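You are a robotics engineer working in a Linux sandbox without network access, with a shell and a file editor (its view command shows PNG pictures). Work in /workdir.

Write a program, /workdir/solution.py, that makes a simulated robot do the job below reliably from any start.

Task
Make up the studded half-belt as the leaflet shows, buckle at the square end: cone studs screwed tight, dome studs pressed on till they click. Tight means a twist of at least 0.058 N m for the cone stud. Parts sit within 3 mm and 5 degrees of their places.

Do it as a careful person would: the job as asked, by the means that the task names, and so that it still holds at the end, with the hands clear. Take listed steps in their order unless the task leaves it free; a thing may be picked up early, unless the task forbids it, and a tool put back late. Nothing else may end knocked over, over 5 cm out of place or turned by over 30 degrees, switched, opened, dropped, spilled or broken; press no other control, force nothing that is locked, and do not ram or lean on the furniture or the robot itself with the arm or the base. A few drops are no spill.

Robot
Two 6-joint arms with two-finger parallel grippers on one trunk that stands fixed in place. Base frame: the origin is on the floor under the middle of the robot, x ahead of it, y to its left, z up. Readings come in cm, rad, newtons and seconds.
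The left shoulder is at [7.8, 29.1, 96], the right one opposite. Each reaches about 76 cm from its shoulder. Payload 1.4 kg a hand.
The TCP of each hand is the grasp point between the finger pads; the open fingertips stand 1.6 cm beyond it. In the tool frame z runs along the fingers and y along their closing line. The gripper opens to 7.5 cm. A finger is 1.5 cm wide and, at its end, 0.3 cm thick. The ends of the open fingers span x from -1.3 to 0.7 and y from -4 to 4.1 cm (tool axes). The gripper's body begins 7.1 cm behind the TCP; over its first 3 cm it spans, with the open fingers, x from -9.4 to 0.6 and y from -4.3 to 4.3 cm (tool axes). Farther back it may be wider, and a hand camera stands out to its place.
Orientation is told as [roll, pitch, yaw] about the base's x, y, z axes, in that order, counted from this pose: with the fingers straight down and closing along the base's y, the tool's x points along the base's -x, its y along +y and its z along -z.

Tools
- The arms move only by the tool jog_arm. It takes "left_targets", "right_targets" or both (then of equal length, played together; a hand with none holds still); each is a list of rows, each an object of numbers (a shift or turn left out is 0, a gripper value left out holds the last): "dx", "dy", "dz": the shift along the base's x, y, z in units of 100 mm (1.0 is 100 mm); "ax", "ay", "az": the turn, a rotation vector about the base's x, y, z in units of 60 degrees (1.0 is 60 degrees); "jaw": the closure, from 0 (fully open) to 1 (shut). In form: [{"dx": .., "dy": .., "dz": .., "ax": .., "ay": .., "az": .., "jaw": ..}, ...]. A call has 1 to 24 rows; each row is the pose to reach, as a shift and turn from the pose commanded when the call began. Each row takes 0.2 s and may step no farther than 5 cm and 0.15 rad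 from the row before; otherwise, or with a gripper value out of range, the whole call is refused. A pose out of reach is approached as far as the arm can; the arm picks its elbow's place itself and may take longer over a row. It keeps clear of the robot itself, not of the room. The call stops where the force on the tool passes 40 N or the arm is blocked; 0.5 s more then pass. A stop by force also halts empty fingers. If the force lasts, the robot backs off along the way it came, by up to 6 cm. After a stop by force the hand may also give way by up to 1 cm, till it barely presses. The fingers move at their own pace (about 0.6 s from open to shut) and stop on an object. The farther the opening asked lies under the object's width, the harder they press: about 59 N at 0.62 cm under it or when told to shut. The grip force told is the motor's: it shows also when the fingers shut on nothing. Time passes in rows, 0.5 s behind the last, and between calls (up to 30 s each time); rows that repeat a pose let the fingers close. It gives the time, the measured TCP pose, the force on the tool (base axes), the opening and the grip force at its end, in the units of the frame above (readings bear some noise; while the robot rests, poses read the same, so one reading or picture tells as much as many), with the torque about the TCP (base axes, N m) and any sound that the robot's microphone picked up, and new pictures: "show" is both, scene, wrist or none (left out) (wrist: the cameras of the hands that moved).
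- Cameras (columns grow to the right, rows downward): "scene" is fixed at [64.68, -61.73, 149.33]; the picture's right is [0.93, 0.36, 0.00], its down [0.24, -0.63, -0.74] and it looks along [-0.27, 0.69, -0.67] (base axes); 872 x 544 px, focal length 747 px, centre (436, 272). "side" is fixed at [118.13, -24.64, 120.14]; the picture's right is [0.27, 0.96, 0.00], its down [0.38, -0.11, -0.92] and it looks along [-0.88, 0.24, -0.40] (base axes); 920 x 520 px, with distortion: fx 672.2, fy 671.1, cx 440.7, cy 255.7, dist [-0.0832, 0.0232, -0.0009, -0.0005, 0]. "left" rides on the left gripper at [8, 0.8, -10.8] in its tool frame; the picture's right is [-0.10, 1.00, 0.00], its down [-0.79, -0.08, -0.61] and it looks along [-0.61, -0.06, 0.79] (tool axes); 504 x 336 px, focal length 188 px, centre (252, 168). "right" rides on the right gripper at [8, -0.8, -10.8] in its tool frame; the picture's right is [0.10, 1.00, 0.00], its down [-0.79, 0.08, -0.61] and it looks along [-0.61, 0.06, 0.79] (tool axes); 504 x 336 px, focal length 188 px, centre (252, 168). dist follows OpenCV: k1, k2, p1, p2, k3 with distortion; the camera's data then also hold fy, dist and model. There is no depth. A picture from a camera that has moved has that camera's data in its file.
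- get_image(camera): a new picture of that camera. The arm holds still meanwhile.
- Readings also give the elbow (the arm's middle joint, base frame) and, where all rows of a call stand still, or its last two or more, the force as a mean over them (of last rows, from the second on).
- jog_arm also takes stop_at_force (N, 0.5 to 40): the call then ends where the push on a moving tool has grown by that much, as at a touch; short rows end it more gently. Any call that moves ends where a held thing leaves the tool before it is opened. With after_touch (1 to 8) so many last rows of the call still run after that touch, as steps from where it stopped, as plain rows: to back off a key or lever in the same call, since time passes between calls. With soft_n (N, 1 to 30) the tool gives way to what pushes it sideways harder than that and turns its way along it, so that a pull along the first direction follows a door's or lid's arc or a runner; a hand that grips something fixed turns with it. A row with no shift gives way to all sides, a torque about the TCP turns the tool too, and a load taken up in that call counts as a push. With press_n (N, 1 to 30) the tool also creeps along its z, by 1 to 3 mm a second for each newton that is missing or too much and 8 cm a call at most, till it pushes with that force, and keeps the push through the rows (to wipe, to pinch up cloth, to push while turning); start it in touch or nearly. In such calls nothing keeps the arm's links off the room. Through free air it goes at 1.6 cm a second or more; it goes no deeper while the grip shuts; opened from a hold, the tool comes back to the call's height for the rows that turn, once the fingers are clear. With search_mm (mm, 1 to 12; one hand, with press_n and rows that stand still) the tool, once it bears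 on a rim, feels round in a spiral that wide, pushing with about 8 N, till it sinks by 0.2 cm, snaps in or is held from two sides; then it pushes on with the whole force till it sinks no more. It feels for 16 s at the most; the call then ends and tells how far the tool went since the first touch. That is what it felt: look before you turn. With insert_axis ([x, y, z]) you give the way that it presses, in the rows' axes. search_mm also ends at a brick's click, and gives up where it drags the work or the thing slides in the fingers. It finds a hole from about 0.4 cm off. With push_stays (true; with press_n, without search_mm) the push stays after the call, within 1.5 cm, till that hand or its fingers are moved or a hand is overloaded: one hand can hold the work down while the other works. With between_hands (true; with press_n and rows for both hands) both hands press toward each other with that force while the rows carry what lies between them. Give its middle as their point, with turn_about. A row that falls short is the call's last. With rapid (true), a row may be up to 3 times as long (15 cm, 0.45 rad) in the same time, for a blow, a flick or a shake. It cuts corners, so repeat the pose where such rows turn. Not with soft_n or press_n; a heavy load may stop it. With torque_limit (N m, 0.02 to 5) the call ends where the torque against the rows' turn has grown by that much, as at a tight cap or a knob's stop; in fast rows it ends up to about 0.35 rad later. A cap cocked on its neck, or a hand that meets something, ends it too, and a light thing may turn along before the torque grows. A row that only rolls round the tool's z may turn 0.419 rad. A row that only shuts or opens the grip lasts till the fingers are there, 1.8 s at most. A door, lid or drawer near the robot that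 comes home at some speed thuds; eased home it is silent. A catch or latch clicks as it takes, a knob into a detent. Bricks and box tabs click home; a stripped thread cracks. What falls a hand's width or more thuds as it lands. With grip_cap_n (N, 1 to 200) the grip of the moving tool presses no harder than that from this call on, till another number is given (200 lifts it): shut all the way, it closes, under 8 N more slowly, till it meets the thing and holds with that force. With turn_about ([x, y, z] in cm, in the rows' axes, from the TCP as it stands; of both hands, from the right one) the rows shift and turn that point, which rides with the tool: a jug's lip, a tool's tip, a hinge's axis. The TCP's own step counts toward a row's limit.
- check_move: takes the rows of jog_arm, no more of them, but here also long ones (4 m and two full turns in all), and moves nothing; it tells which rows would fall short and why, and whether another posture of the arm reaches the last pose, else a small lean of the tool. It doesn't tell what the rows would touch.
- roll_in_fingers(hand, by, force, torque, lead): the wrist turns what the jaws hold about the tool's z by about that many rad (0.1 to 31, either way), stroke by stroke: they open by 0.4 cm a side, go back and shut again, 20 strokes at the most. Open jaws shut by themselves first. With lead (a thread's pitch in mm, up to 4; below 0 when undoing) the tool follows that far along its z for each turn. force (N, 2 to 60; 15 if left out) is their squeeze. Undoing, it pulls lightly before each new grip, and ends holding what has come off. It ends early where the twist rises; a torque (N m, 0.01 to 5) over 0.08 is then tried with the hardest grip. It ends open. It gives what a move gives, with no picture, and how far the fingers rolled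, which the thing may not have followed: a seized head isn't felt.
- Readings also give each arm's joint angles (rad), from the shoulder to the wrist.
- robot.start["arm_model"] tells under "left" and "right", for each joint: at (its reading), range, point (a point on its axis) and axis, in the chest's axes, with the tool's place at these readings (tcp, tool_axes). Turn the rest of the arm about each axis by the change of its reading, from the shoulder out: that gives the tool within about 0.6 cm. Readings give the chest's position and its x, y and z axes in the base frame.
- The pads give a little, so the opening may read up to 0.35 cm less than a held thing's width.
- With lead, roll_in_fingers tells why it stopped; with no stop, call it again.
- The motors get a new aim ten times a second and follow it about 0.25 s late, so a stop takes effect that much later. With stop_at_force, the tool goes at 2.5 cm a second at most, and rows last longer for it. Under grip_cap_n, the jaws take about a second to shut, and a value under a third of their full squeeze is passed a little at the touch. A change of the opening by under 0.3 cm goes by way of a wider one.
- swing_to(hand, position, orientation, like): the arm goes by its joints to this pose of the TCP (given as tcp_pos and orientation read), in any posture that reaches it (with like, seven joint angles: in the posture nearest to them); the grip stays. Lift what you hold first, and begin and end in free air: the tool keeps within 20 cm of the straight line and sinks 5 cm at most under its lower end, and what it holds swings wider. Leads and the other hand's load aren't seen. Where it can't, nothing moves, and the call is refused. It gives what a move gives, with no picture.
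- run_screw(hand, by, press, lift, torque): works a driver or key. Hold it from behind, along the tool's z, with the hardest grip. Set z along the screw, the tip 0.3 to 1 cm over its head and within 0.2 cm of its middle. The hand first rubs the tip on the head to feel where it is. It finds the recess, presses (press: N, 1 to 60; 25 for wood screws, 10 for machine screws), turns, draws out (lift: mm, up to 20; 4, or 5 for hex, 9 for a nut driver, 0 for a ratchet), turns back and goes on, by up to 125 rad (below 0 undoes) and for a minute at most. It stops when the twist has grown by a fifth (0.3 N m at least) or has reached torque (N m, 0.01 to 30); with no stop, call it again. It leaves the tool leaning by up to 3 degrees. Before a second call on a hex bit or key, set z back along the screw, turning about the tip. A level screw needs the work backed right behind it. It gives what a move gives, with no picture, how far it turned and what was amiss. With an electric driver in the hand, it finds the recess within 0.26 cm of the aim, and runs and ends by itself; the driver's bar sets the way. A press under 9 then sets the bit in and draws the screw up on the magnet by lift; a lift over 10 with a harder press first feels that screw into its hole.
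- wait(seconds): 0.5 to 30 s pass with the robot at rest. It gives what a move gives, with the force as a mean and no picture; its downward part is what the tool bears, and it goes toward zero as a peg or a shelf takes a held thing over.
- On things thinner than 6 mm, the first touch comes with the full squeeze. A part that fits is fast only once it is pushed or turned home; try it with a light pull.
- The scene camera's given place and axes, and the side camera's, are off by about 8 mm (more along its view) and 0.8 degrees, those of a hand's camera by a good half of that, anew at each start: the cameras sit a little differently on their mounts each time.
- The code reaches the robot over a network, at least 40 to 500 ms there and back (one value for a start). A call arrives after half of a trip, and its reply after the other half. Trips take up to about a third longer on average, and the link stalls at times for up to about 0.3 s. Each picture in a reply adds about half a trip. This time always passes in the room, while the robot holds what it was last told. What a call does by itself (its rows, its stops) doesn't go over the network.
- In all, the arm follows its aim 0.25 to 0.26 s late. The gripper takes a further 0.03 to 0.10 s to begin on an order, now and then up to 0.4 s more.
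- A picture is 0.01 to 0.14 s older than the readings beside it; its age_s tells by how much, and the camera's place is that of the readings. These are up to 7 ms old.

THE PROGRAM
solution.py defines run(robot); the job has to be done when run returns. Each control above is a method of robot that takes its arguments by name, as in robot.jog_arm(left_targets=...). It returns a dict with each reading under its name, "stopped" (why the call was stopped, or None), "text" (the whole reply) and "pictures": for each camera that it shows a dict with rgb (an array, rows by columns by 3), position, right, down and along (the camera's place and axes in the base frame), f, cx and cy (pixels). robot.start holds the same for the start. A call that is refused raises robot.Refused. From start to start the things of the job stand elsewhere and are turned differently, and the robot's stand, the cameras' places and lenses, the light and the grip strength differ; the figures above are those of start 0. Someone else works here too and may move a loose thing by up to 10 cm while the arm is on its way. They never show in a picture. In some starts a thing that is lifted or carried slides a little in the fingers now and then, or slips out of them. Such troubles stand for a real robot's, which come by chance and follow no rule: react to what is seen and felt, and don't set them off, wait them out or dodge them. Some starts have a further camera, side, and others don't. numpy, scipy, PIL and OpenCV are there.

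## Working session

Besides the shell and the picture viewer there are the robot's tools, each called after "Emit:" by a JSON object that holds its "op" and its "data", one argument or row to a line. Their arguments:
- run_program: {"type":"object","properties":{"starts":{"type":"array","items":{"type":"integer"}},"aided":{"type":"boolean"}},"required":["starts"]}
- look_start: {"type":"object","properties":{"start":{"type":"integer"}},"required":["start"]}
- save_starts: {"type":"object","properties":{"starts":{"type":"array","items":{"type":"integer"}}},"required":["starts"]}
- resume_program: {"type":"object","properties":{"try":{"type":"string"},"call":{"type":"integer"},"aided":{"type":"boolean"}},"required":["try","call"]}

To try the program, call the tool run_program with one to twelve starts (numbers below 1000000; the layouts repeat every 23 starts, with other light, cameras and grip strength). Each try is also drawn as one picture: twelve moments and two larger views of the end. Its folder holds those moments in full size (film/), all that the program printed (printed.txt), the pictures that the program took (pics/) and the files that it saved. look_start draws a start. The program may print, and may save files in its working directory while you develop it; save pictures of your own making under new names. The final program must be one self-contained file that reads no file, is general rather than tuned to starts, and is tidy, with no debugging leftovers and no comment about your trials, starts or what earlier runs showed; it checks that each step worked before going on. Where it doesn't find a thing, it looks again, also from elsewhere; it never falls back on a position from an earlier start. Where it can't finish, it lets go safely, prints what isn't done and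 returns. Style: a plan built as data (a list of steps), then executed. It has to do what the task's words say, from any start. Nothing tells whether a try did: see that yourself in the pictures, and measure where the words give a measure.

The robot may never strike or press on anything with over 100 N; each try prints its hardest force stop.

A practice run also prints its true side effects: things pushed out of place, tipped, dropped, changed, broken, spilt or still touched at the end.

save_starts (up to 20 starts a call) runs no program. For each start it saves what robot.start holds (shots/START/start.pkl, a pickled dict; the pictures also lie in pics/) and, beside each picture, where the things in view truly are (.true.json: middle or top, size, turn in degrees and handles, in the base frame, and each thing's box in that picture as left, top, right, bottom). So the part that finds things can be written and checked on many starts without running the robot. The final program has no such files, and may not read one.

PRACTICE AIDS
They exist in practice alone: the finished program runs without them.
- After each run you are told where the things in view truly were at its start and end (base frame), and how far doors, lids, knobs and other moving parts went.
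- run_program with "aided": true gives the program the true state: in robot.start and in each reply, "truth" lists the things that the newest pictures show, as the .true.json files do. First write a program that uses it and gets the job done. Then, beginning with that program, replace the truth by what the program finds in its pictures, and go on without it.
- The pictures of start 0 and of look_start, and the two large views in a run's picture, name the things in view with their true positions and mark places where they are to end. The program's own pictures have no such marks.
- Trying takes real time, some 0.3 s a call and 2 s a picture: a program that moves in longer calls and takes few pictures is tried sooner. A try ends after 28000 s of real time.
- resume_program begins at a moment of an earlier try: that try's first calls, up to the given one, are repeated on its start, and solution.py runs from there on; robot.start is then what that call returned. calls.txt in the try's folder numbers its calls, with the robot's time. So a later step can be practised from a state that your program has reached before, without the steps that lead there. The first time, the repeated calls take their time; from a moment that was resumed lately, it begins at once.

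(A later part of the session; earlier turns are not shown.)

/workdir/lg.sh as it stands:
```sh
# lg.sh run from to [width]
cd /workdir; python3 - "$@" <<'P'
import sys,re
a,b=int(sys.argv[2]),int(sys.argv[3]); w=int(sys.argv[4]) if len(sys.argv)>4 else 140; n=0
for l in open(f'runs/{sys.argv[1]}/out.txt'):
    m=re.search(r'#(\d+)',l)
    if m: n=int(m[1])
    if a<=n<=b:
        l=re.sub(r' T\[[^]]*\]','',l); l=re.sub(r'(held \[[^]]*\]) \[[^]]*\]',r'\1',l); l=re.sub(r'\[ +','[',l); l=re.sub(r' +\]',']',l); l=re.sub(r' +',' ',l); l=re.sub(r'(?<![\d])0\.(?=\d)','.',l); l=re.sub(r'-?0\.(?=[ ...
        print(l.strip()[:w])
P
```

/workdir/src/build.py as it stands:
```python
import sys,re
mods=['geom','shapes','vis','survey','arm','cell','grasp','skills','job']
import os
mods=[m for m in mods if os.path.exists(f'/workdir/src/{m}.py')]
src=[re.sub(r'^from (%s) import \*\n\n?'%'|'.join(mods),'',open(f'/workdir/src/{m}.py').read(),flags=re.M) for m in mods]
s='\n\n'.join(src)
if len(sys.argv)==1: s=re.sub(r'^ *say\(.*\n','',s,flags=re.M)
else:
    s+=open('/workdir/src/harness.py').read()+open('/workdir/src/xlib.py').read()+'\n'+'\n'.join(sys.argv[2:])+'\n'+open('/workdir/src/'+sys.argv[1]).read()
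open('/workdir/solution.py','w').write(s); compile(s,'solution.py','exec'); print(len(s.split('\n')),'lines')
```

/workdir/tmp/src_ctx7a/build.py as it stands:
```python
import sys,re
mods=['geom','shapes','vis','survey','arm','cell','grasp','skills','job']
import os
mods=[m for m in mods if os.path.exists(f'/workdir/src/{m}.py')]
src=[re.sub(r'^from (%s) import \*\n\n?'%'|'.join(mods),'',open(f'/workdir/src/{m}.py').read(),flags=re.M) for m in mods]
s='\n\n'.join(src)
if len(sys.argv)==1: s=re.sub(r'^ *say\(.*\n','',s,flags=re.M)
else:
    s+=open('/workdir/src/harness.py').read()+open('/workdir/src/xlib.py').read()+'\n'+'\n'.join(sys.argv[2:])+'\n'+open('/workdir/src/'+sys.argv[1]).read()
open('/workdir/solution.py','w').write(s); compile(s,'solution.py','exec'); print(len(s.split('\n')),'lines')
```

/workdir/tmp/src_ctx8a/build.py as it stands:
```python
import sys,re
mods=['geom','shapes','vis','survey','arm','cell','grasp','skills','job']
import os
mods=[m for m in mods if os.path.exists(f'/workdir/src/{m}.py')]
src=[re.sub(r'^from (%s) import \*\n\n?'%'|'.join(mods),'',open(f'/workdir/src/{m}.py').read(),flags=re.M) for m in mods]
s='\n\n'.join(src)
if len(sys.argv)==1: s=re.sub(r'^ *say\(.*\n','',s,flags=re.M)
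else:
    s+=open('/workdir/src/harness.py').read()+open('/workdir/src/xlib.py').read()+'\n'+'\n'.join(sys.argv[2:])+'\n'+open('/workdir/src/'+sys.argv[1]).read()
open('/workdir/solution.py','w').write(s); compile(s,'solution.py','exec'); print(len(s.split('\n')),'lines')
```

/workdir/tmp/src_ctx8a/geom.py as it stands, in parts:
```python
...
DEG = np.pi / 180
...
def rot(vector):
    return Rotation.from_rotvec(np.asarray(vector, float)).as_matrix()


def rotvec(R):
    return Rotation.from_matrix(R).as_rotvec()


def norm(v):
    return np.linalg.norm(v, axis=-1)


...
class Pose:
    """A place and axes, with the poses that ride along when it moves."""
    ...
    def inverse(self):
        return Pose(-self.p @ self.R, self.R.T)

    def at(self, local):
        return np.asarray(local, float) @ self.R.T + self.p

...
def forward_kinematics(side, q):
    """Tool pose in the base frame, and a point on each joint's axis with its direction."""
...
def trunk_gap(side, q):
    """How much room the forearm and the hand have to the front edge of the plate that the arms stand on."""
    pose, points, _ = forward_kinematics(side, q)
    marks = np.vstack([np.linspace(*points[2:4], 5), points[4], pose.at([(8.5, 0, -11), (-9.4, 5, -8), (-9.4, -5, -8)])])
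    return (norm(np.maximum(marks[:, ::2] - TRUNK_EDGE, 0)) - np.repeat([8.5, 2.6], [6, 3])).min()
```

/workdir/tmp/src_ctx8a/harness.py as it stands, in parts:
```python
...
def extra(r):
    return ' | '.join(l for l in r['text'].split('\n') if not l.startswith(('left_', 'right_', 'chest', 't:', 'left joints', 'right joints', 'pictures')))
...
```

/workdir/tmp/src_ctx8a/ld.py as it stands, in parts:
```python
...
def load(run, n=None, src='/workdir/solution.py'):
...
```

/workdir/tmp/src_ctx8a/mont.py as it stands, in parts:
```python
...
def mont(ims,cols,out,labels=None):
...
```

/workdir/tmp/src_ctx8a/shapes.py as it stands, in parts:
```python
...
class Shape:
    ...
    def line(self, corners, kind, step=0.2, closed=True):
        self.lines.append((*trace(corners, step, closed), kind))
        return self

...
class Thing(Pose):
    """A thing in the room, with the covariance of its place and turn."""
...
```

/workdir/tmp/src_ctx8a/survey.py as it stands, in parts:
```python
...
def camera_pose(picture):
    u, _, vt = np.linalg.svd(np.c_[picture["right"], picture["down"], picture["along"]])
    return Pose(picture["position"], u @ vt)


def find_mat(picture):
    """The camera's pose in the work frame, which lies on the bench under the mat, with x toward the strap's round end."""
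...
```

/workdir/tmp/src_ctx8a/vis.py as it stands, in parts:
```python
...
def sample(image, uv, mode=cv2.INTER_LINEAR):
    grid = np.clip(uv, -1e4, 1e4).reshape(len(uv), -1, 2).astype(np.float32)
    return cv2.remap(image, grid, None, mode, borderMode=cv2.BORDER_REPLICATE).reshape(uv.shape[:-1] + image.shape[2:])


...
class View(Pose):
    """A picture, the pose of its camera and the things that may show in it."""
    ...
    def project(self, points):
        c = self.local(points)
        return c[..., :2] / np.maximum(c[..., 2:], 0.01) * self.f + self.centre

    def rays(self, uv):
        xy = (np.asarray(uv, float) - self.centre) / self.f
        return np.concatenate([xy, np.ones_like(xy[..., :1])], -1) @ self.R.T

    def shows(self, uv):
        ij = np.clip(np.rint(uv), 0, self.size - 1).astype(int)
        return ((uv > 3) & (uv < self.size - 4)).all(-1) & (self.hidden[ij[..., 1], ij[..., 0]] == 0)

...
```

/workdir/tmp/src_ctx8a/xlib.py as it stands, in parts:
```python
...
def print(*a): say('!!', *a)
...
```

```bash
cd /workdir/src; cat moved.py; python moved.py '04[0-3]' 2>&1 | cut -c1-200 | head -50; sh ../lg.sh 043_start28 11 62 150
```

```text
import pickle,numpy as np,glob,sys
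for f in sorted(glob.glob(f'/workdir/runs/{sys.argv[1]}*/log.pkl')):
    d=pickle.load(open(f,'rb')); log=d[0] if isinstance(d,tuple) else d
    seen={}
    for n,name,kw,r in log:
        if not r.get('truth') or not (name=='get_image' or kw.get('show')=='wrist'): continue
        for t in r['truth']:
            c=np.array(t['centre']); L=seen.setdefault(t['name'],[])
            if not L or min(np.linalg.norm(c-x) for x in L)>1.5:
                if n>12 and t.get('foot_top_z',[99])[0]<74.3 and 'box' not in t['name'] and len(L): print(f[14:26],n,t['name'],c,t.get('tilt'))
                L.append(c)
043_start146 40 strap rest [66.2  2.9 74.6] 0
043_start150 13 strap rest [61.6 13.  74.6] 0
043_start150 36 strap rest [ 62.7 -12.8  74.6] 0
043_start150 335 dome stud [37.9 -4.9 74.6] 0
043_start150 335 washer rest [41.2 -1.8 74.6] 0
043_start201 16 strap rest [61.5  7.6 74.6] 0
043_start201 38 strap rest [76.  -7.  74.6] 0
043_start201 59 filler strip [43.  18.1 74.3] 0
043_start201 82 strap rest [ 62.5 -24.7  74.6] 0
043_start201 560 dome stud [40.9 -5.2 74.6] 0
043_start202 33 strap rest [76.  -6.9 74.6] 0
043_start202 33 strap rest [ 60.5 -24.1  74.6] 0
043_start202 52 filler strip [37.4 15.5 74.3] 0
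043_start203 32 strap rest [68.7  6.3 74.6] 0
043_start203 417 dome stud [36.8  4.7 74.6] 0
043_start204 16 strap rest [55.7 16.4 74.6] 0
043_start204 30 strap rest [71.7  1.7 74.6] 0
043_start204 57 strap rest [ 54.6 -25.2  74.6] 0
043_start204 467 backing strap [51.4  4.5 77. ] 7
043_start204 493 strap rest [54.9 21.2 74.6] 0
043_start204 533 dome stud [ 47.6 -15.2  74.6] 0
043_start28/ 18 strap rest [62.3  9.2 74.6] 0
043_start28/ 96 strap rest [ 65.9 -21.7  74.6] 0
043_start28/ 197 cone stud [ 43.7 -14.5  75. ] 0
043_start47/ 33 strap rest [72.  -3.5 74.6] 0
043_start59/ 32 strap rest [74.1 -7.3 74.6] 0
043_start59/ 52 filler strip [33.2 17.6 74.3] 0
043_start59/ 80 strap rest [ 54.8 -22.   74.6] 0
043_start6/l 35 strap rest [72.7  0.8 74.6] 0
043_start6/l 55 filler strip [33.3 24.4 74.3] 0
043_start6/l 78 strap rest [ 56.5 -16.7  74.6] 0
#11 l [-1.01 -.28 1.33] 5.1 M.80
#11 l [.21 .03 -.11] .8 M.79
#11 l [-.16 .09 .07] .5 M.80
== buckle tab -9.1 #11 t=44.8 real=48
take Grip left cost .6 pitch 14 roll 0 at [-1.2 0 .6] from [-15.69 -16.91 1.17] to [-9.08 .08 1.93] spare 7.9 2.6
#12 l [.02 .06 0] .2 M.84
#14 l [-.04 .07 -.02] .1 M.79
got #16 F[1.7 1.2 -3.] w3.54 g26.0
#18 l [.13 .06 .08] .2 M.86 held [.01 0 -.05] m=.95 [[-.16 .03 .05] foot 4.1 tilt 0 yaw -90.0]
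#21 l [0 -.01 -.01] .2 M.85 held [.01 0 -.01] m=.93 [[-.14 .01 -.05] foot 3.1 tilt 0 yaw -90.0]
#30 l [.06 .02 .05] .1 M.86 held [.02 0 -.02] m=.87 [[-.04 .01 -.04] foot 1.1 tilt 1 yaw -90.0]
sunk 1.54 ahead .21 [-.03 -.04 .46] [-.03 -.06 .49] #30 F[6.6 -3.3 6.] w3.54 g26.0
#33 l [.02 -.07 -.16] .2 M.80
seat buckle tab True .72 [.02 -.01 .33] 4.58 strap [.07 -.03 0] .21 [[-.12 .09 -.45] foot .8 tilt 0 yaw -90.0]
#34 l [-.07 .09 .07] .2 M.80
#35 l [-.02 0 .06] .1 M.81 filler strip:.3
!! Trouble: the buckle tab does not sit in its place
== buckle tab -9.1 #37 t=None real=108
#39 l [-.05 .09 -.05] .2 M.79
#40 l [.05 -.05 .06] .2 M.80
take Grip left cost 4.3 pitch 10 roll 0 at [-2.8 0 .6] from [-8.62 .19 .58] to [-9.07 -.03 1.93] spare 2.5 2.9
#41 l [.01 .02 .02] .2 M.76
!! Trouble: the buckle tab is not where it should be
== buckle tab -9.1 #45 t=None real=143
#47 l [-.04 .06 0] .2 M.78
#48 l [.02 -.04 .01] .1 M.80
take Grip left cost 4.2 pitch 34 roll 0 at [-1.2 0 .6] from [-8.61 .12 .63] to [-9.08 -.03 1.93] spare 6.5 6.5
#49 l [-.01 .01 .03] .2 M.76
!! Trouble: the buckle tab is not where it should be
== buckle tab -9.1 #53 t=None real=172
#55 l [-.03 .06 -.07] .1 M.80
#56 l [.04 -.04 .11] .2 M.80
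take Grip right cost 5.8 pitch 38 roll 0 at [-2.8 0 .6] from [-8.58 .15 .61] to [-9.07 -.03 1.93] spare 3.0 1.8
#59 r [.05 -.08 -.21] .4 M.85
#62 r [-.04 -.02 .12] .1 M.80
```

```bash
cd /workdir/src; sh ../lg.sh 043_start28 62 95 150; cat mont.py; python mont.py 2 1 - ../runs/043_start28/v/033l.jpg ../runs/043_start28/v/035l.jpg ../runs/043_start28/v/039l.jpg ../runs/043_start28/v/041l.jpg
```

```text
#62 r [-.04 -.02 .12] .1 M.80
#66 r [.11 .11 .03] .3 M.80
got #68 F[2.1 1.2 -1.8] w3.52 g26.4
#69 r [.01 -.14 -.13] .2 M.88 held [.06 .06 -.12] m=.96 [[-.1 -.01 0] foot 3.0 tilt 4 yaw -90.0]
#74 r [.02 .03 -.09] .1 M.88 held [0 0 0] m=.95 [[-.2 .06 .04] foot 2.9 tilt 0 yaw -90.0]
#79 r [-.16 -.07 .14] .2 M.88 held [0 0 0] m=.97 [[-.13 .01 .06] foot 3.1 tilt 0 yaw -90.0]
#84 r [.14 .05 -.04] .1 M.89 held [0 0 0] m=.95 [[-.13 -.02 .05] foot 3.0 tilt 0 yaw -90.0]
#93 r [.03 0 0] .1 M.87 held [0 0 0] m=.94 [[-.18 .05 -.01] foot .8 tilt 0 yaw -90.0]
sunk 2.0 ahead .09 [-.01 .06 .03] [-.01 .07 .02] #93 F[-6. -3.9 2.] w3.52 g26.0
#95 r [0 -.04 -.13] .1 M.91
seat buckle tab True .98 [.02 .04 .03] .18 strap [-.17 -.07 0] .13 [[-.15 .06 0] foot .8 tilt 0 yaw -90.0]
== filler strip .0 #95 t=230.6 real=256
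take Grip right cost 7.1 pitch 2 roll -18 at [0 0 .6] from [18.13 14.33 1.17] to [-.17 -.07 1.93] spare 1.8 5.7
import sys,cv2,numpy as np
def mont(ims,cols,out,labels=None):
    h=max(i.shape[0] for i in ims);w=max(i.shape[1] for i in ims)
    rows=(len(ims)+cols-1)//cols
    M=np.zeros((rows*h,cols*w,3),np.uint8)
    for k,i in enumerate(ims):
        y,x=k//cols*h,k%cols*w
        M[y:y+i.shape[0],x:x+i.shape[1]]=i
        if labels: cv2.putText(M,str(labels[k]),(x+3,y+13),0,0.45,(0,255,255),1)
    cv2.imwrite(out,M)
if __name__=='__main__':
    # mont.py cols scale x0,y0,x1,y1|- files
    cols=int(sys.argv[1]);sc=float(sys.argv[2]);crop=sys.argv[3]
    ims=[]
    for f in sys.argv[4:]:
        i=cv2.imread(f)
        if crop!='-':
            a=list(map(int,crop.split(',')));i=i[a[1]:a[3],a[0]:a[2]]
        ims.append(cv2.resize(i,None,fx=sc,fy=sc,interpolation=cv2.INTER_CUBIC if sc>1 else cv2.INTER_AREA))
    mont(ims,cols,'/workdir/tmp/m.png',[f.split('/')[-1][:-4] for f in sys.argv[4:]])
```

View /workdir/tmp/m.png

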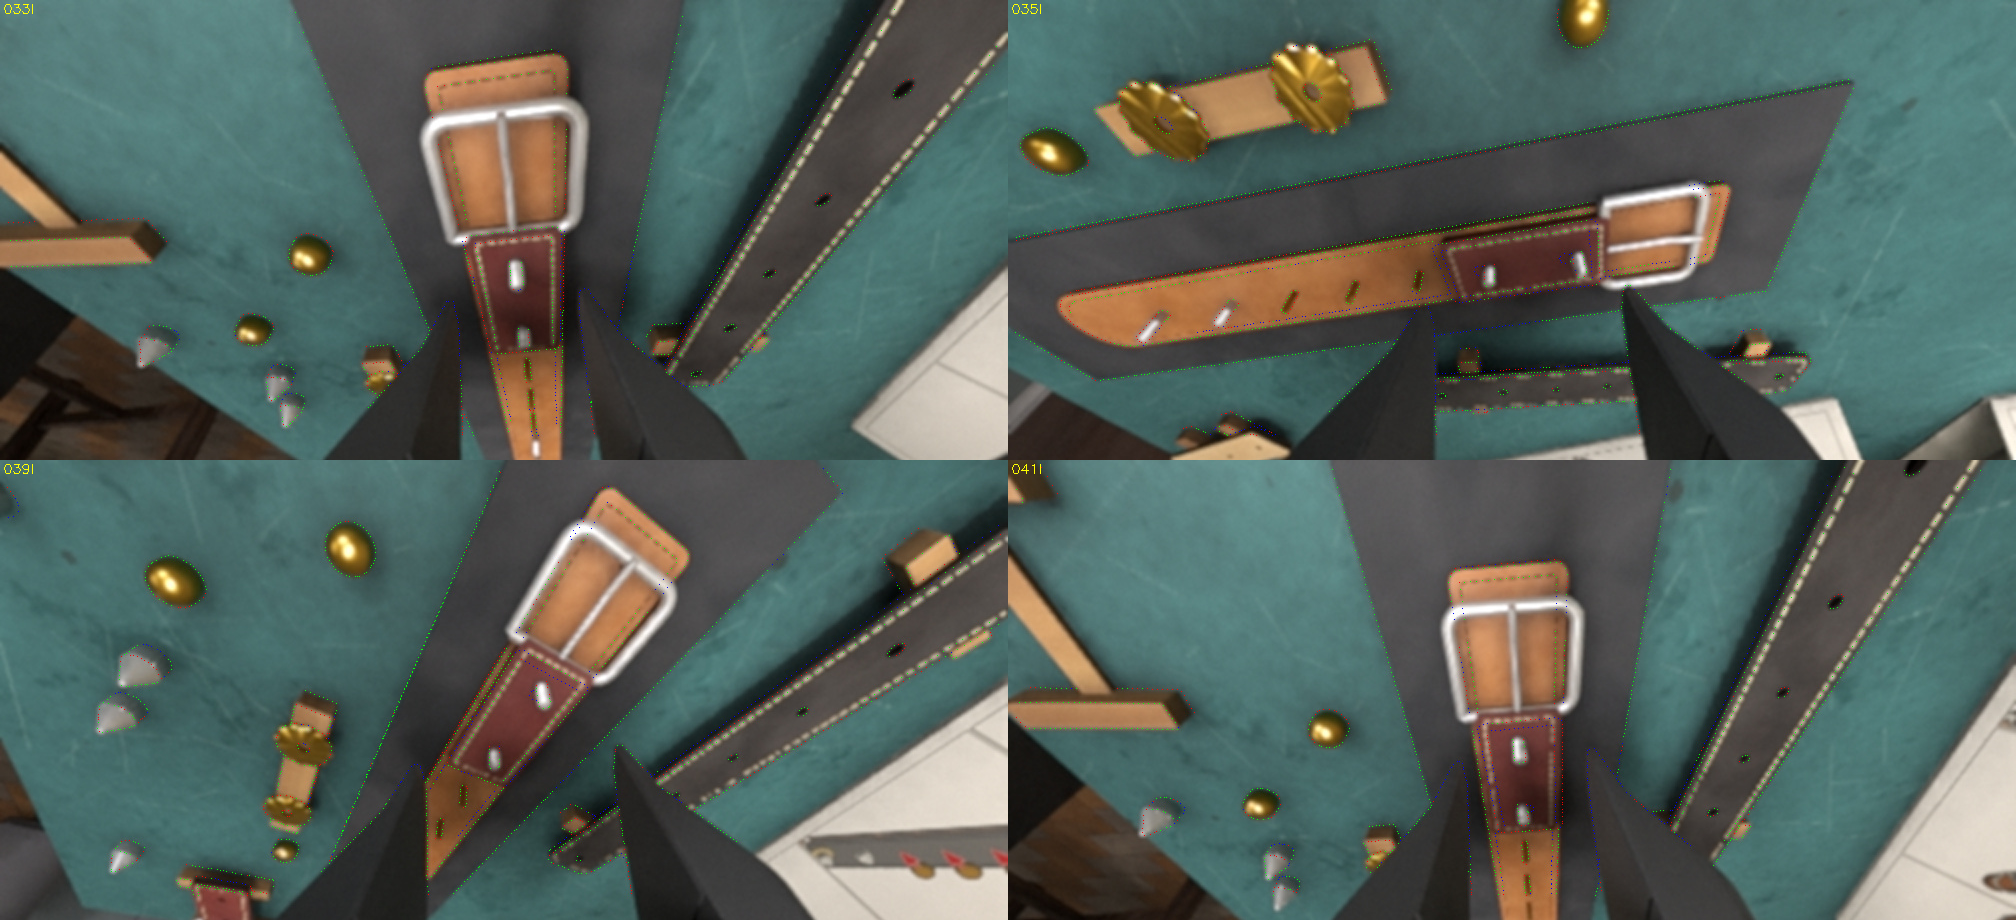

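```bash
cd /workdir/src; sh ../lg.sh 043_start6 33 60 150; python - <<'P'
import pickle,sys
from geom import *
np.set_printoptions(precision=2,suppress=True,linewidth=200)
log=pickle.load(open('/workdir/runs/043_start6/log.pkl','rb'))[0]
for n,name,kw,r in log:
    if 33<=n<=56 and name=='jog_arm' and 'left_targets' in kw:
        q=np.delete(r['left_joint angles'],2); pose,pts,_=forward_kinematics(1,q)
        print(n,r['left_tcp_pos'],q,'elbow',pts[2],'wr',pts[3],pts[4],round(trunk_gap(1,q),1),len(kw['left_targets']))
P
ls ../runs/043_start6/film
```

```text
#33 l [-.06 -.05 -.13] .2 M.89
seat buckle tab True .9 [0 -.05 .04] .19 strap [.02 -.03 0] .09 [[-.17 .03 -.03] foot .8 tilt 0 yaw -45.0]
== filler strip .0 #33 t=84.4 real=101
take Scoop left cost 8.5 pitch 10 roll -60 at [-4.38 -.4 .95] from [17.36 10.44 1.17] to [-28. 0 0] spare 2.0 5.0
#35 l [-.03 -.05 -.05] .4 M.86
#38 l [.07 -.06 .03] .2 M.86
got #44 F[8.9 -1.9 -3.] w.53 g22.4
#45 the left forearm leant on something, up to 7 N
#46 l [-.1 .31 -.01] .3 M.87 held [.06 -.09 -.19] m=.84 [[.3 -.29 -.3] foot 2.2 tilt 30 yaw -91.0]
#55 l [.1 -.14 -.01] .3 M.86
take Grip left cost 2.6 pitch 14 roll 0 at [0 0 .6] from [-27.22 -.75 0] to [.02 -.03 1.93] spare 6.1 2.5
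#57 l [-.02 -.02 .02] .4 M.92
#59 l [-.01 -.02 .03] .2 M.94
33 [45.5, 12.4, 79.03] [ 0.44  0.83  1.41  0.79  1.53 -0.38] elbow [ 25.4   20.82 113.84] wr [ 46.16  10.99 103.41] [46.96 10.62 96.06] 20.6 3
34 [66.66, 4.93, 82.86] [ 0.23  1.16  1.05 -0.03  1.09  0.99] elbow [ 31.55  24.15 106.52] wr [54.16 18.98 96.6 ] [60.05 17.63 92.33] 18.5 24
35 [68.01, 5.12, 79.82] [ 0.21  1.29  1.   -0.18  1.05  1.11] elbow [ 32.77  24.41 103.37] wr [54.68 19.83 91.74] [60.89 18.53 87.93] 16.7 7
36 [68.0, 5.19, 77.21] [ 0.21  1.36  0.97 -0.21  1.05  1.12] elbow [ 33.21  24.31 101.63] wr [54.69 19.82 89.2 ] [60.9  18.53 85.38] 15.8 6
37 [68.18, 5.12, 77.35] [ 0.21  1.36  0.96 -0.21  1.05  1.12] elbow [ 33.23  24.31 101.5 ] wr [54.78 19.81 89.18] [61.   18.51 85.4 ] 15.7 6
39 [68.86, 3.85, 77.45] [ 0.22  1.41  0.85 -0.16  1.07  1.12] elbow [ 33.36  23.79 100.23] wr [55.49 18.78 89.21] [61.73 17.36 85.48] 14.9 4
40 [68.91, 3.83, 77.42] [ 0.22  1.42  0.84 -0.16  1.07  1.12] elbow [ 33.38  23.79 100.1 ] wr [55.55 18.76 89.15] [61.78 17.35 85.42] 14.9 1
41 [69.15, 3.71, 77.83] [ 0.22  1.42  0.84 -0.2   1.06  1.14] elbow [33.4  23.79 99.99] wr [55.52 18.77 88.95] [61.86 17.33 85.42] 14.8 1
42 [69.34, 3.1, 81.32] [ 0.23  1.35  0.81 -0.06  1.07  1.14] elbow [ 33.02  23.56 101.68] wr [56.09 18.06 93.08] [62.29 16.58 89.32] 15.7 6
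43 [69.35, 3.12, 81.31] [ 0.23  1.35  0.81 -0.06  1.07  1.14] elbow [ 33.02  23.56 101.68] wr [56.09 18.06 93.08] [62.29 16.58 89.32] 15.7 1
44 [69.31, 3.18, 82.37] [ 0.23  1.32  0.82 -0.05  1.07  1.14] elbow [ 32.87  23.65 102.42] wr [56.03 18.18 94.06] [62.24 16.71 90.32] 16.1 3
45 [32.06, 29.74, 81.59] [-0.48  0.66  2.04  0.87  0.59 -0.67] elbow [ 22.08  38.41 116.89] wr [36.16 45.78 97.3 ] [33.42 44.34 90.58] 3.3 24
46 [32.09, 29.71, 81.3] [-0.48  0.67  2.04  0.86  0.59 -0.67] elbow [ 22.26  38.47 116.74] wr [36.2  45.72 97.01] [33.46 44.29 90.29] 3.3 1
47 [32.15, 29.29, 79.78] [-0.47  0.68  2.09  0.73  0.59 -0.57] elbow [ 22.59  38.45 116.51] wr [35.47 45.   95.83] [33.11 43.8  88.92] 3.0 6
48 [32.07, 29.24, 79.56] [-0.47  0.69  2.09  0.73  0.59 -0.57] elbow [ 22.79  38.51 116.34] wr [35.53 44.96 95.55] [33.15 43.76 88.65] 3.0 2
49 [32.09, 29.22, 79.27] [-0.47  0.7   2.09  0.73  0.59 -0.57] elbow [ 23.01  38.62 116.14] wr [35.58 44.99 95.22] [33.16 43.76 88.34] 3.0 2
50 [32.05, 29.09, 79.12] [-0.47  0.71  2.09  0.72  0.58 -0.56] elbow [ 23.13  38.68 116.02] wr [35.55 44.98 94.99] [33.12 43.74 88.11] 3.0 2
51 [32.02, 29.04, 79.03] [-0.47  0.72  2.09  0.72  0.58 -0.56] elbow [ 23.24  38.74 115.92] wr [35.51 44.95 94.77] [33.06 43.71 87.9 ] 2.9 2
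52 [32.07, 29.17, 78.85] [-0.47  0.72  2.09  0.71  0.59 -0.56] elbow [ 23.24  38.74 115.92] wr [35.55 44.97 94.8 ] [33.13 43.75 87.92] 3.0 1
53 [31.96, 30.01, 75.75] [-0.49  0.83  2.05  0.67  0.6  -0.61] elbow [ 24.98  40.22 113.74] wr [35.66 45.97 91.62] [33.07 44.58 84.83] 2.9 6
54 [32.1, 32.07, 75.64] [-0.55  0.87  1.97  0.77  0.62 -0.69] elbow [ 24.92  41.6  113.  ] wr [35.99 48.39 91.38] [33.12 46.63 84.79] 3.0 5
55 [32.12, 32.1, 78.53] [-0.55  0.78  1.98  0.86  0.62 -0.69] elbow [ 23.57  40.77 114.73] wr [36.07 48.44 94.21] [33.18 46.66 87.64] 3.0 4
56 [33.32, 24.16, 79.22] [ 0.21  0.25  2.34  0.45  1.31 -1.36] elbow [ 14.37  28.22 121.57] wr [ 31.84  24.52 103.76] [32.55 24.37 96.4 ] 10.1 24
00_0s.png
01_44s.png
02_102s.png
03_151s.png
04_217s.png
05_307s.png
06_478s.png
07_658s.png
08_824s.png
09_965s.png
10_1191s.png
11_1385s.png
```

```bash
cd /workdir/src; ls ../shots/6/pics; python mont.py 2 1 - ../runs/043_start6/film/02_102s.png ../shots/6/pics/*scene.png; python - <<'P'
import json,glob
for f in glob.glob('/workdir/shots/6/pics/*.true.json'):
    d=json.load(open(f)); d=d if isinstance(d,list) else d.get('things',d)
    print(f[-20:],[(t['name'],t['centre'],t.get('size')) for t in d if not any(k in t['name'] for k in('stud','tab','rest','washer','strap','filler'))])
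P
```

```text
000_left.json
000_left.png
000_left.true.json
000_right.json
000_right.png
000_right.true.json
000_scene.json
000_scene.png
000_scene.true.json
000_side.json
000_side.png
000_side.true.json
s/000_side.true.json [('brown box lid flap', [21.8, 34.1, 74.1], None)]
/000_scene.true.json [('brown box lid flap', [21.8, 34.1, 74.1], None)]
/000_right.true.json [('brown box lid flap', [21.8, 34.1, 74.1], None)]
s/000_left.true.json [('brown box lid flap', [21.8, 34.1, 74.1], None)]
```

View /workdir/tmp/m.png

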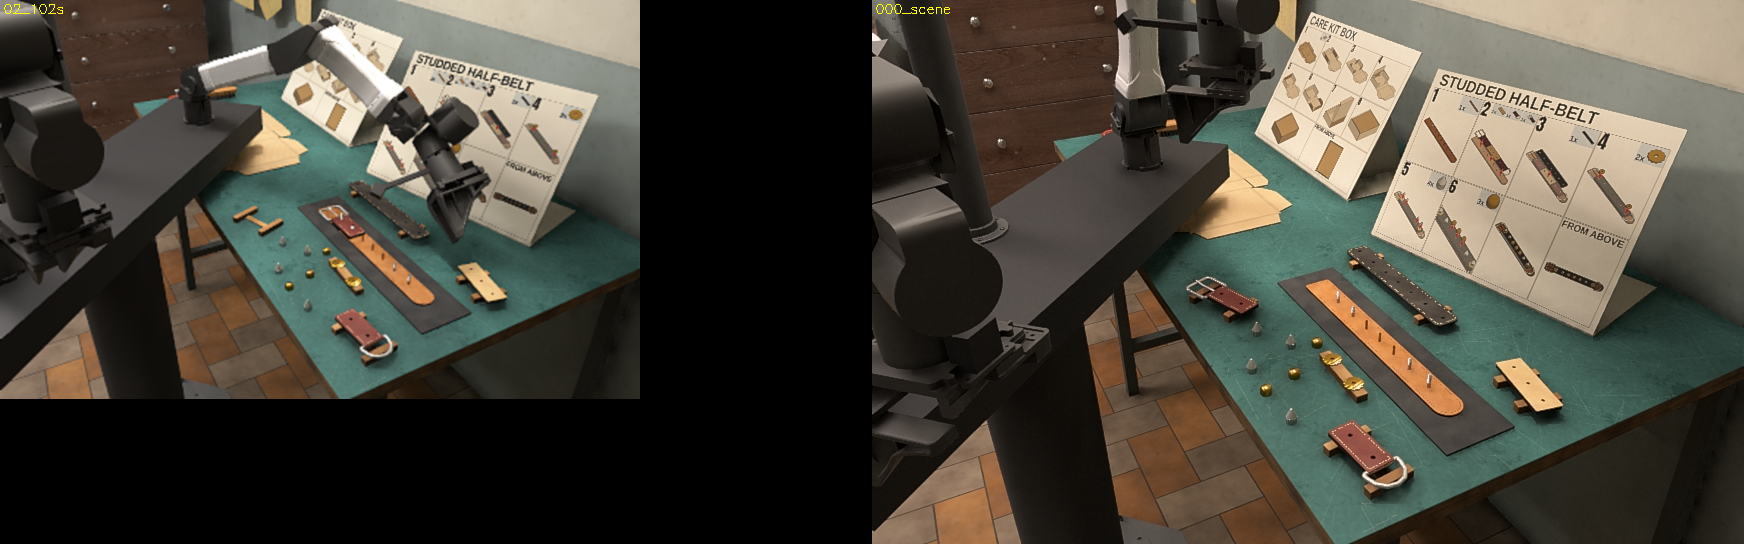

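```bash
cd /workdir/src; export OPENBLAS_NUM_THREADS=1; cat ld.py; python - <<'P'
from job import *
import pickle
from mont import mont
np.set_printoptions(precision=1,suppress=True,linewidth=200)
ims=[]
for i in range(23):
    s=pickle.load(open(f'/workdir/shots/{i}/start.pkl','rb')); pic=s['pictures']['scene']; pose=find_mat(pic); v=View(pic,pose)
    base=pose@camera_pose(pic).inverse()
    if i==6:
        r=v.rays([(500,237),(721,335),(783,287)]); print(v.p+r*v.p[2]/-r[:,2:]); print('wrist',base.at([(36.16,45.78,97.3),(50,35,97)]))
        P=v.p+r*v.p[2]/-r[:,2:]; r=v.rays([(816,130)])[0]; d=(P[1]-P[0]);d/=norm(d); t=(P[1]-v.p)@d/(r@d); print('top',v.p+t*r)
    g=np.stack(np.meshgrid(np.arange(-70,45,0.35),np.arange(50,-30,-0.35),[0]),-1)[:,:,0]
    uv=v.project(g); im=(sample(v.rgb,uv)*v.shows(uv)[...,None])[...,::-1].astype(np.uint8).copy()
    for y in (20,30): cv2.line(im,(0,int((50-y)/.35)),(400,int((50-y)/.35)),(0,0,255))
    ims.append(im); print(i,base.p,round(base.yaw/DEG),end='; ')
mont(ims,6,'/workdir/tmp/m.png',list(range(23)))
P
```

```text
import runpy, pickle, sys, glob
import numpy as np
def load(run, n=None, src='/workdir/solution.py'):
    G = {'__name__': '<run_path>'}
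    exec(compile(open(src).read(), src, 'exec'), G)
    G['say'] = lambda *a: print(*a)
    class R: start = {}; Refused = Exception
    spy = G['Spy'](R, n or 0)
    b = G['restore'](f'/workdir/runs/{run}/ck/{n}.pkl', spy) if n else None
    log, looks = pickle.load(open(f'/workdir/runs/{run}/log.pkl', 'rb'))
    return G, b, log, looks
0 [-29.3 -39.3 -72. ] 44; 1 [-46.3 -36.4 -73.9] 45; 2 [-37.7 -34.4 -74.3] 45; 3 [ -3.8 -50.9 -74.9] 90; 4 [-29.6 -42.2 -73.3] 45; 5 [ -4.5 -50.5 -75.1] 89; [[-27.8  16.6   0. ]
 [ 12.   27.8  -0. ]
 [  7.2  46.2   0. ]]
wrist [[-40.6  16.4  25. ]
 [-23.2  18.6  24.5]]
top [ 7.7 43.3 26. ]
6 [-34.4 -40.9 -72.8] 45; 7 [-32.9 -43.3 -74.1] 44; 8 [-29.2 -36.8 -72.7] 46; 9 [-39.8 -36.5 -73.1] 45; 10 [-28.2 -34.7 -72.4] 45; 11 [-34.3 -40.3 -74. ] 45; 12 [ -3.  -54.5 -74.1] 90; 13 [-37.6 -36.2 -73. ] 45; 14 [-39.6 -36.4 -72.3] 45; 15 [-33.  -42.4 -76. ] 45; 16 [ -8.1 -47.3 -73.5] 90; 17 [-43.6 -36.5 -75.5] 45; 18 [-45.  -35.6 -73.6] 45; 19 [-33.5 -41.8 -75.7] 45; 20 [-37.8 -36.6 -73.6] 45; 21 [-38.2 -39.1 -78.6] 45; 22 [-30.4 -44.2 -73.4] 45; 
```

View /workdir/tmp/m.png

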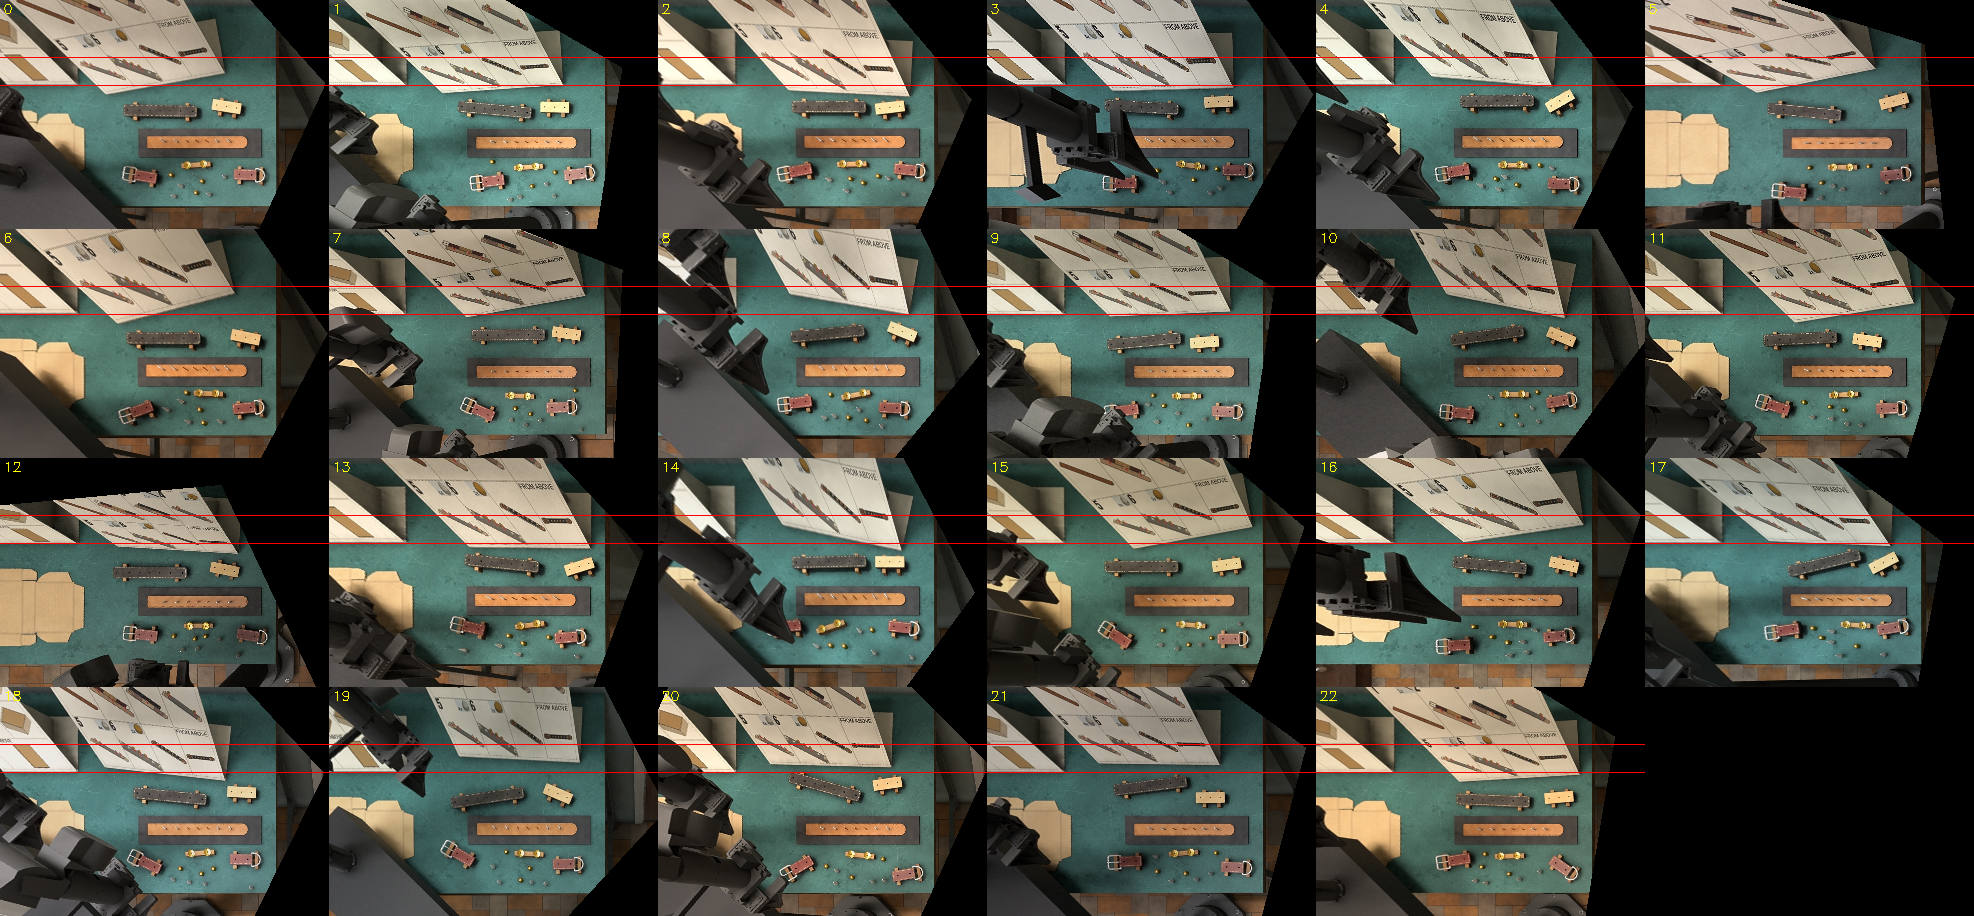

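```bash
cd /workdir/src; cat > x9.py <<'P'
def run(robot):
    P = __import__('builtins').print
    log = pickle.load(open('/workdir/runs/043_start6/log.pkl', 'rb'))[0]
    rows = [e for e in log if e[0] == 45][0][2]['left_targets']
    poses = [Pose()] + [Pose([w['dx'], w['dy'], w['dz']], rot(np.array([w['ax'], w['ay'], w['az']]) * np.pi / 3)) for w in rows]
    for a in range(0, 24, 4):
        rr = [dict(zip(("dx", "dy", "dz", "ax", "ay", "az"), np.r_[p.p - poses[a].p, rotvec(p.R @ poses[a].R.T) / (60 * DEG)].tolist())) for p in poses[a + 1:a + 5]]
        r = robot.jog_arm(left_targets=rr, show='scene'); P(a, r['left_tcp_pos'], r['left_joint angles'], extra(r))
        robot.get_image(camera='side')
P
python build.py x9.py
```

```text
1822 lines
```

Emit:
{"op": "resume_program", "data": {
  "try": "043_start6",
  "call": 44,
  "aided": true
}}

```text
start 6: the program ran to its end; ended at 134 s after 12 calls; force stops 0; side effects: belt filler is still touched; picture: runs/045_start6/film.png
truly, at the start (base frame, cm): buckle tab middle [28.5, 9.5, 75.5], turned -25.0 degrees; ring tab middle [56.5, -16.8, 75.5], turned 140.0 degrees; filler strip middle [72.7, 0.8, 75.5], turned -57.0 degrees; face strap middle [52.7, 20.7, 75.4], turned -45.0 degrees; rosette washer middle [48.1, -0.9, 75.3], turned -47.0 degrees; rosette washer middle [52.0, -5.0, 75.3], turned -47.0 degrees; cone stud middle [36.1, 3.5, 75.0], turned -51.0 degrees; cone stud middle [41.5, 2.0, 75.0], turned -37.0 degrees; cone stud middle [38.3, -4.7, 75.0], turned 61.0 degrees; cone stud middle [46.2, -12.5, 75.0], turned 15.0 degrees; dome stud middle [44.8, 3.3, 74.6], turned 152.0 degrees; dome stud middle [43.9, -4.1, 74.6], turned -51.0 degrees; dome stud middle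 [41.6, -8.3, 74.6], turned -50.0 degrees; strap rest middle [28.6, 9.4, 74.6], turned -25.0 degrees; brown box lid flap middle [21.8, 34.1, 74.1], turned to 0.0 degrees (shut 90.0, open 0.0); backing strap middle [52.7, 6.0, 75.6], turned -45.0 degrees
truly, at the end (base frame, cm): buckle tab middle [45.2, 13.4, 75.1], turned -45.0 degrees; ring tab middle [56.5, -16.8, 75.5], turned 140.0 degrees; filler strip middle [33.2, 24.6, 79.3], turned -91.0 degrees; face strap middle [52.7, 20.7, 75.4], turned -45.0 degrees; rosette washer middle [48.1, -0.9, 75.3], turned -47.0 degrees; rosette washer middle [52.0, -5.0, 75.3], turned -47.0 degrees; cone stud middle [36.1, 3.5, 75.0], turned -51.0 degrees; cone stud middle [41.5, 2.0, 75.0], turned -37.0 degrees; cone stud middle [38.3, -4.7, 75.0], turned 61.0 degrees; cone stud middle [46.2, -12.5, 75.0], turned 15.0 degrees; dome stud middle [44.8, 3.3, 74.6], turned 152.0 degrees; dome stud middle [43.9, -4.1, 74.6], turned -51.0 degrees; dome stud middle [41.6, -8.3, 74.6], turned -50.0 degrees; brown box lid flap middle [21.8, 34.1, 74.1], turned to 0.0 degrees (shut 90.0, open 0.0); brown box lid middle [15.9, 40.0, 74.1], turned to 0.0 degrees (shut 90.0, open 0.0); brown box left lid wing middle [23.4, 47.1, 74.1], turned to 0.0 degrees (shut 90.0, open 0.0)
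truly, parts that move: brown box lid flap turns from 90 (shut) to 0 (open) degrees: 0 at the start, 0 to 0 on the way, 0 at the end; brown box left lid wing turns from 90 (shut) to 0 (open) degrees: 0 at the start, 0 to 0 on the way, 0 at the end; brown box lid turns from 90 (shut) to 0 (open) degrees: 0 at the start, 0 to 0 on the way, 0 at the end
0 [68.12, 6.28, 85.25] [0.188, 1.19, 0.0, 0.908, 0.098, 1.04, 1.033] 
4 [61.01, 17.52, 86.32] [0.009, 0.951, 0.0, 1.14, 0.475, 0.922, 0.578] 
8 [50.69, 25.37, 86.28] [-0.166, 0.756, 0.0, 1.44, 0.73, 0.806, 0.129] 
12 [39.77, 29.49, 85.3] [-0.347, 0.63, 0.0, 1.766, 0.901, 0.682, -0.328] the left forearm leant on something, up to 6 N
16 [32.2, 29.97, 82.51] [-0.487, 0.63, 0.0, 2.037, 0.902, 0.59, -0.665] 
20 [32.09, 29.77, 81.69] [-0.482, 0.654, 0.0, 2.042, 0.876, 0.59, -0.667]
```

```bash
cd /workdir/src; ls ../runs/045_start6/pics | grep png; f=$(ls ../runs/045_start6/pics/*png | tail -12); set -- $f; python mont.py 2 1 - $7 $8 $9 ${10}
```

```text
061_scene.png
062_side.png
063_scene.png
064_side.png
065_scene.png
066_side.png
067_scene.png
068_side.png
069_scene.png
070_side.png
071_scene.png
072_side.png
```

View /workdir/tmp/m.png

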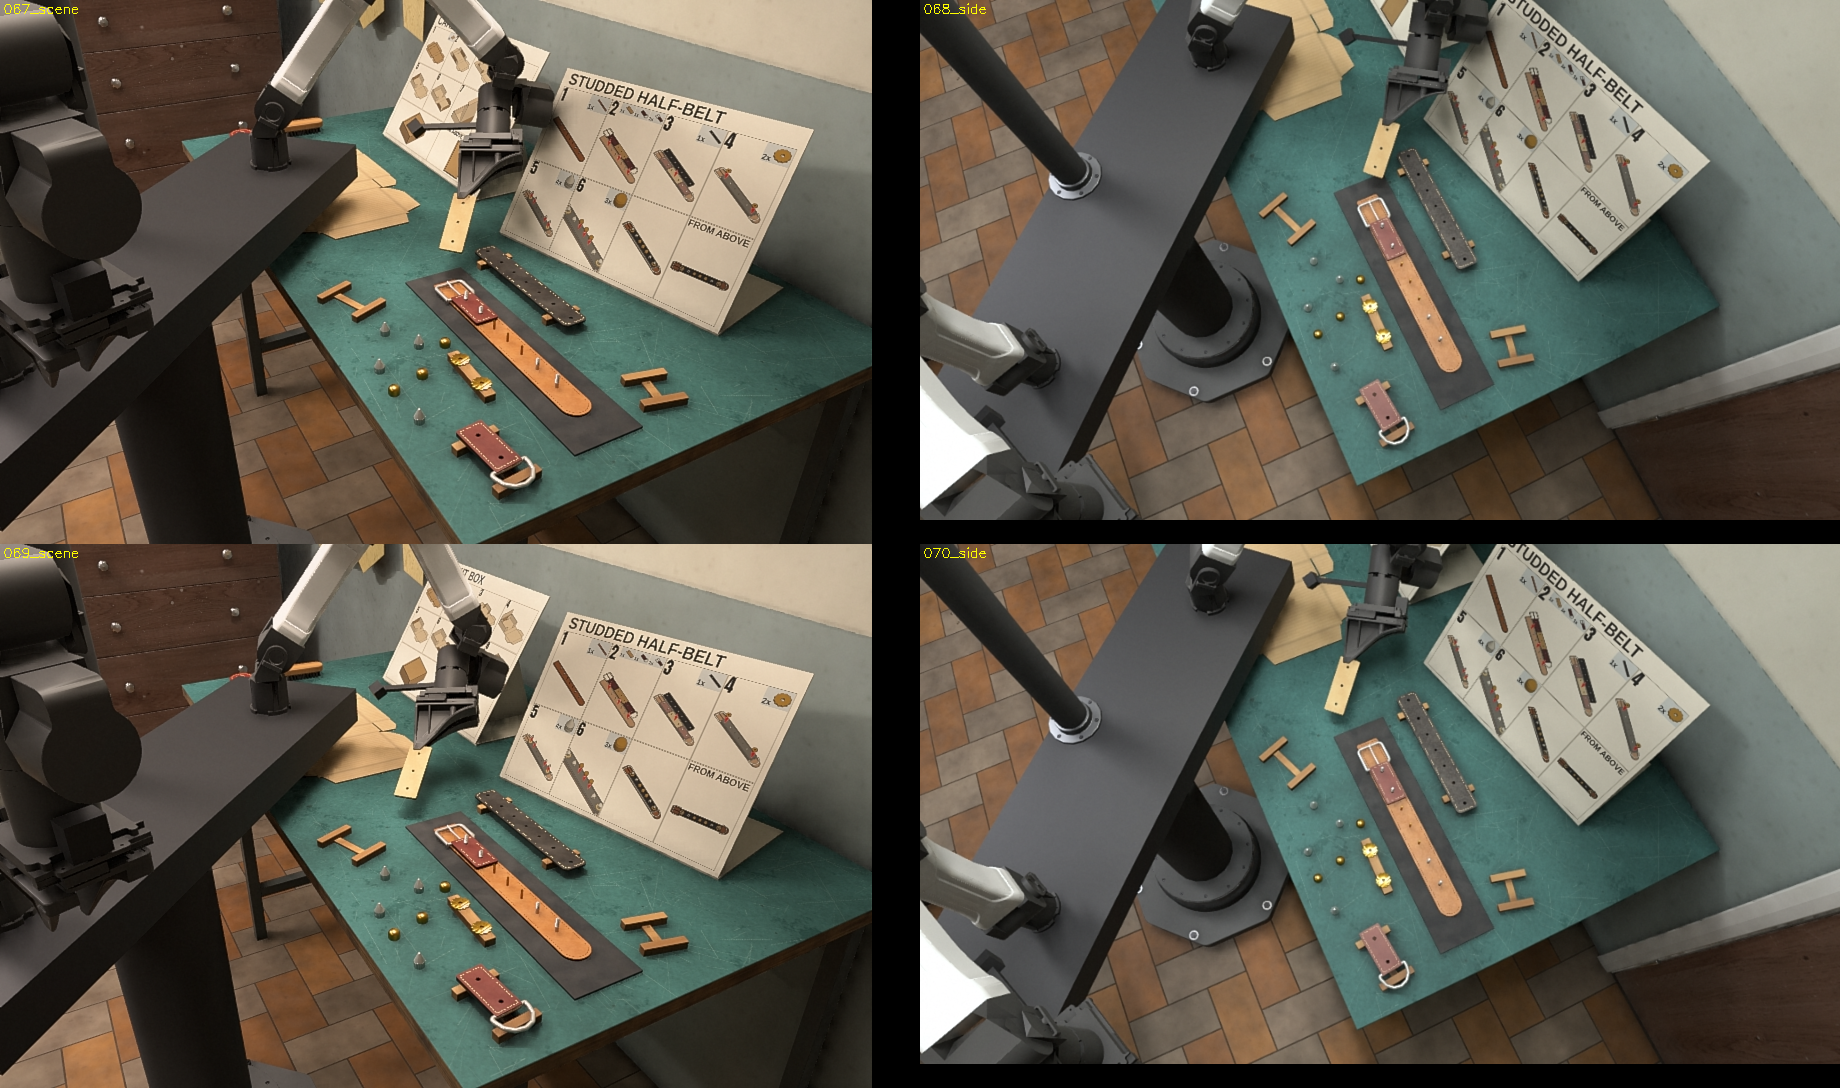

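```bash
cd /workdir/src; export OPENBLAS_NUM_THREADS=1; python - <<'P'
from job import *
import pickle,glob
np.set_printoptions(precision=1,suppress=True,linewidth=200)
for f in sorted(glob.glob('/workdir/runs/04[1-3]_*/log.pkl')):
    log,looks=pickle.load(open(f,'rb')); o=[]
    for n,name,q,_,p0,R0,p,R,err,bp,bR in looks:
        side=1 if name=='left' else -1
        pose,pts,axes=forward_kinematics(side,q); T=Pose(p,R)@pose.inverse()
        motor=T.at(pts[4]+7*side*axes[4]); hand=Thing('hand',Pose(p,R)).corners
        g=lambda P:((P-[0,17,0])@[0,-0.866,0.5])
        o.append((g(motor)-4,g(hand).min(),n))
    o=np.array(o); print(f[14:26],o[o[:,0].argmin()],o[o[:,1].argmin()])
log,looks=pickle.load(open('/workdir/runs/043_start6/log.pkl','rb'))
n,name,q,_,p0,R0,p,R,err,bp,bR=[l for l in looks if l[0]==46][0]; T=Pose(p,R)@forward_kinematics(1,q)[0].inverse()
for q in ([0.009, 0.951, 1.14, 0.475, 0.922, 0.578],[-0.166, 0.756, 1.44, 0.73, 0.806, 0.129],[-0.347, 0.63, 1.766, 0.901, 0.682, -0.328],[-0.487, 0.63, 2.037, 0.902, 0.59, -0.665]):
    pose,pts,axes=forward_kinematics(1,np.array(q)); m=T.at(pts[4]+7*axes[4]); print(m,g(m))
P
```

```text
043_start146 [ 7.6  5.  79. ] [ 8.  -0.3 42. ]
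043_start150 [ 8.5  6.3 39. ] [ 8.5  6.3 39. ]
043_start201 [ 10.5   4.9 111. ] [ 10.5   4.9 111. ]
043_start202 [ 9.2  4.5 99. ] [ 9.2  4.5 99. ]
043_start203 [ 6.6 -1.  37. ] [ 6.6 -1.  37. ]
043_start204 [ 4.8  1.4 92. ] [ 4.8  1.4 92. ]
043_start28/ [ 8.3  5.4 99. ] [ 8.3  5.4 99. ]
043_start47/ [15.   6.6 33. ] [15.   6.6 33. ]
043_start59/ [ 1.   3.5 52. ] [ 1.   3.5 52. ]
043_start6/l [-2.6  2.1 55. ] [ 3.6 -2.2 38. ]
[-8.7 26.1 26.3] 5.275068278061779
[-19.8  27.7  24.6] 3.0687322452580172
[-31.2  25.1  20.1] 3.0818101006022323
[-39.1  20.1  14.3] 4.438608172870586
```

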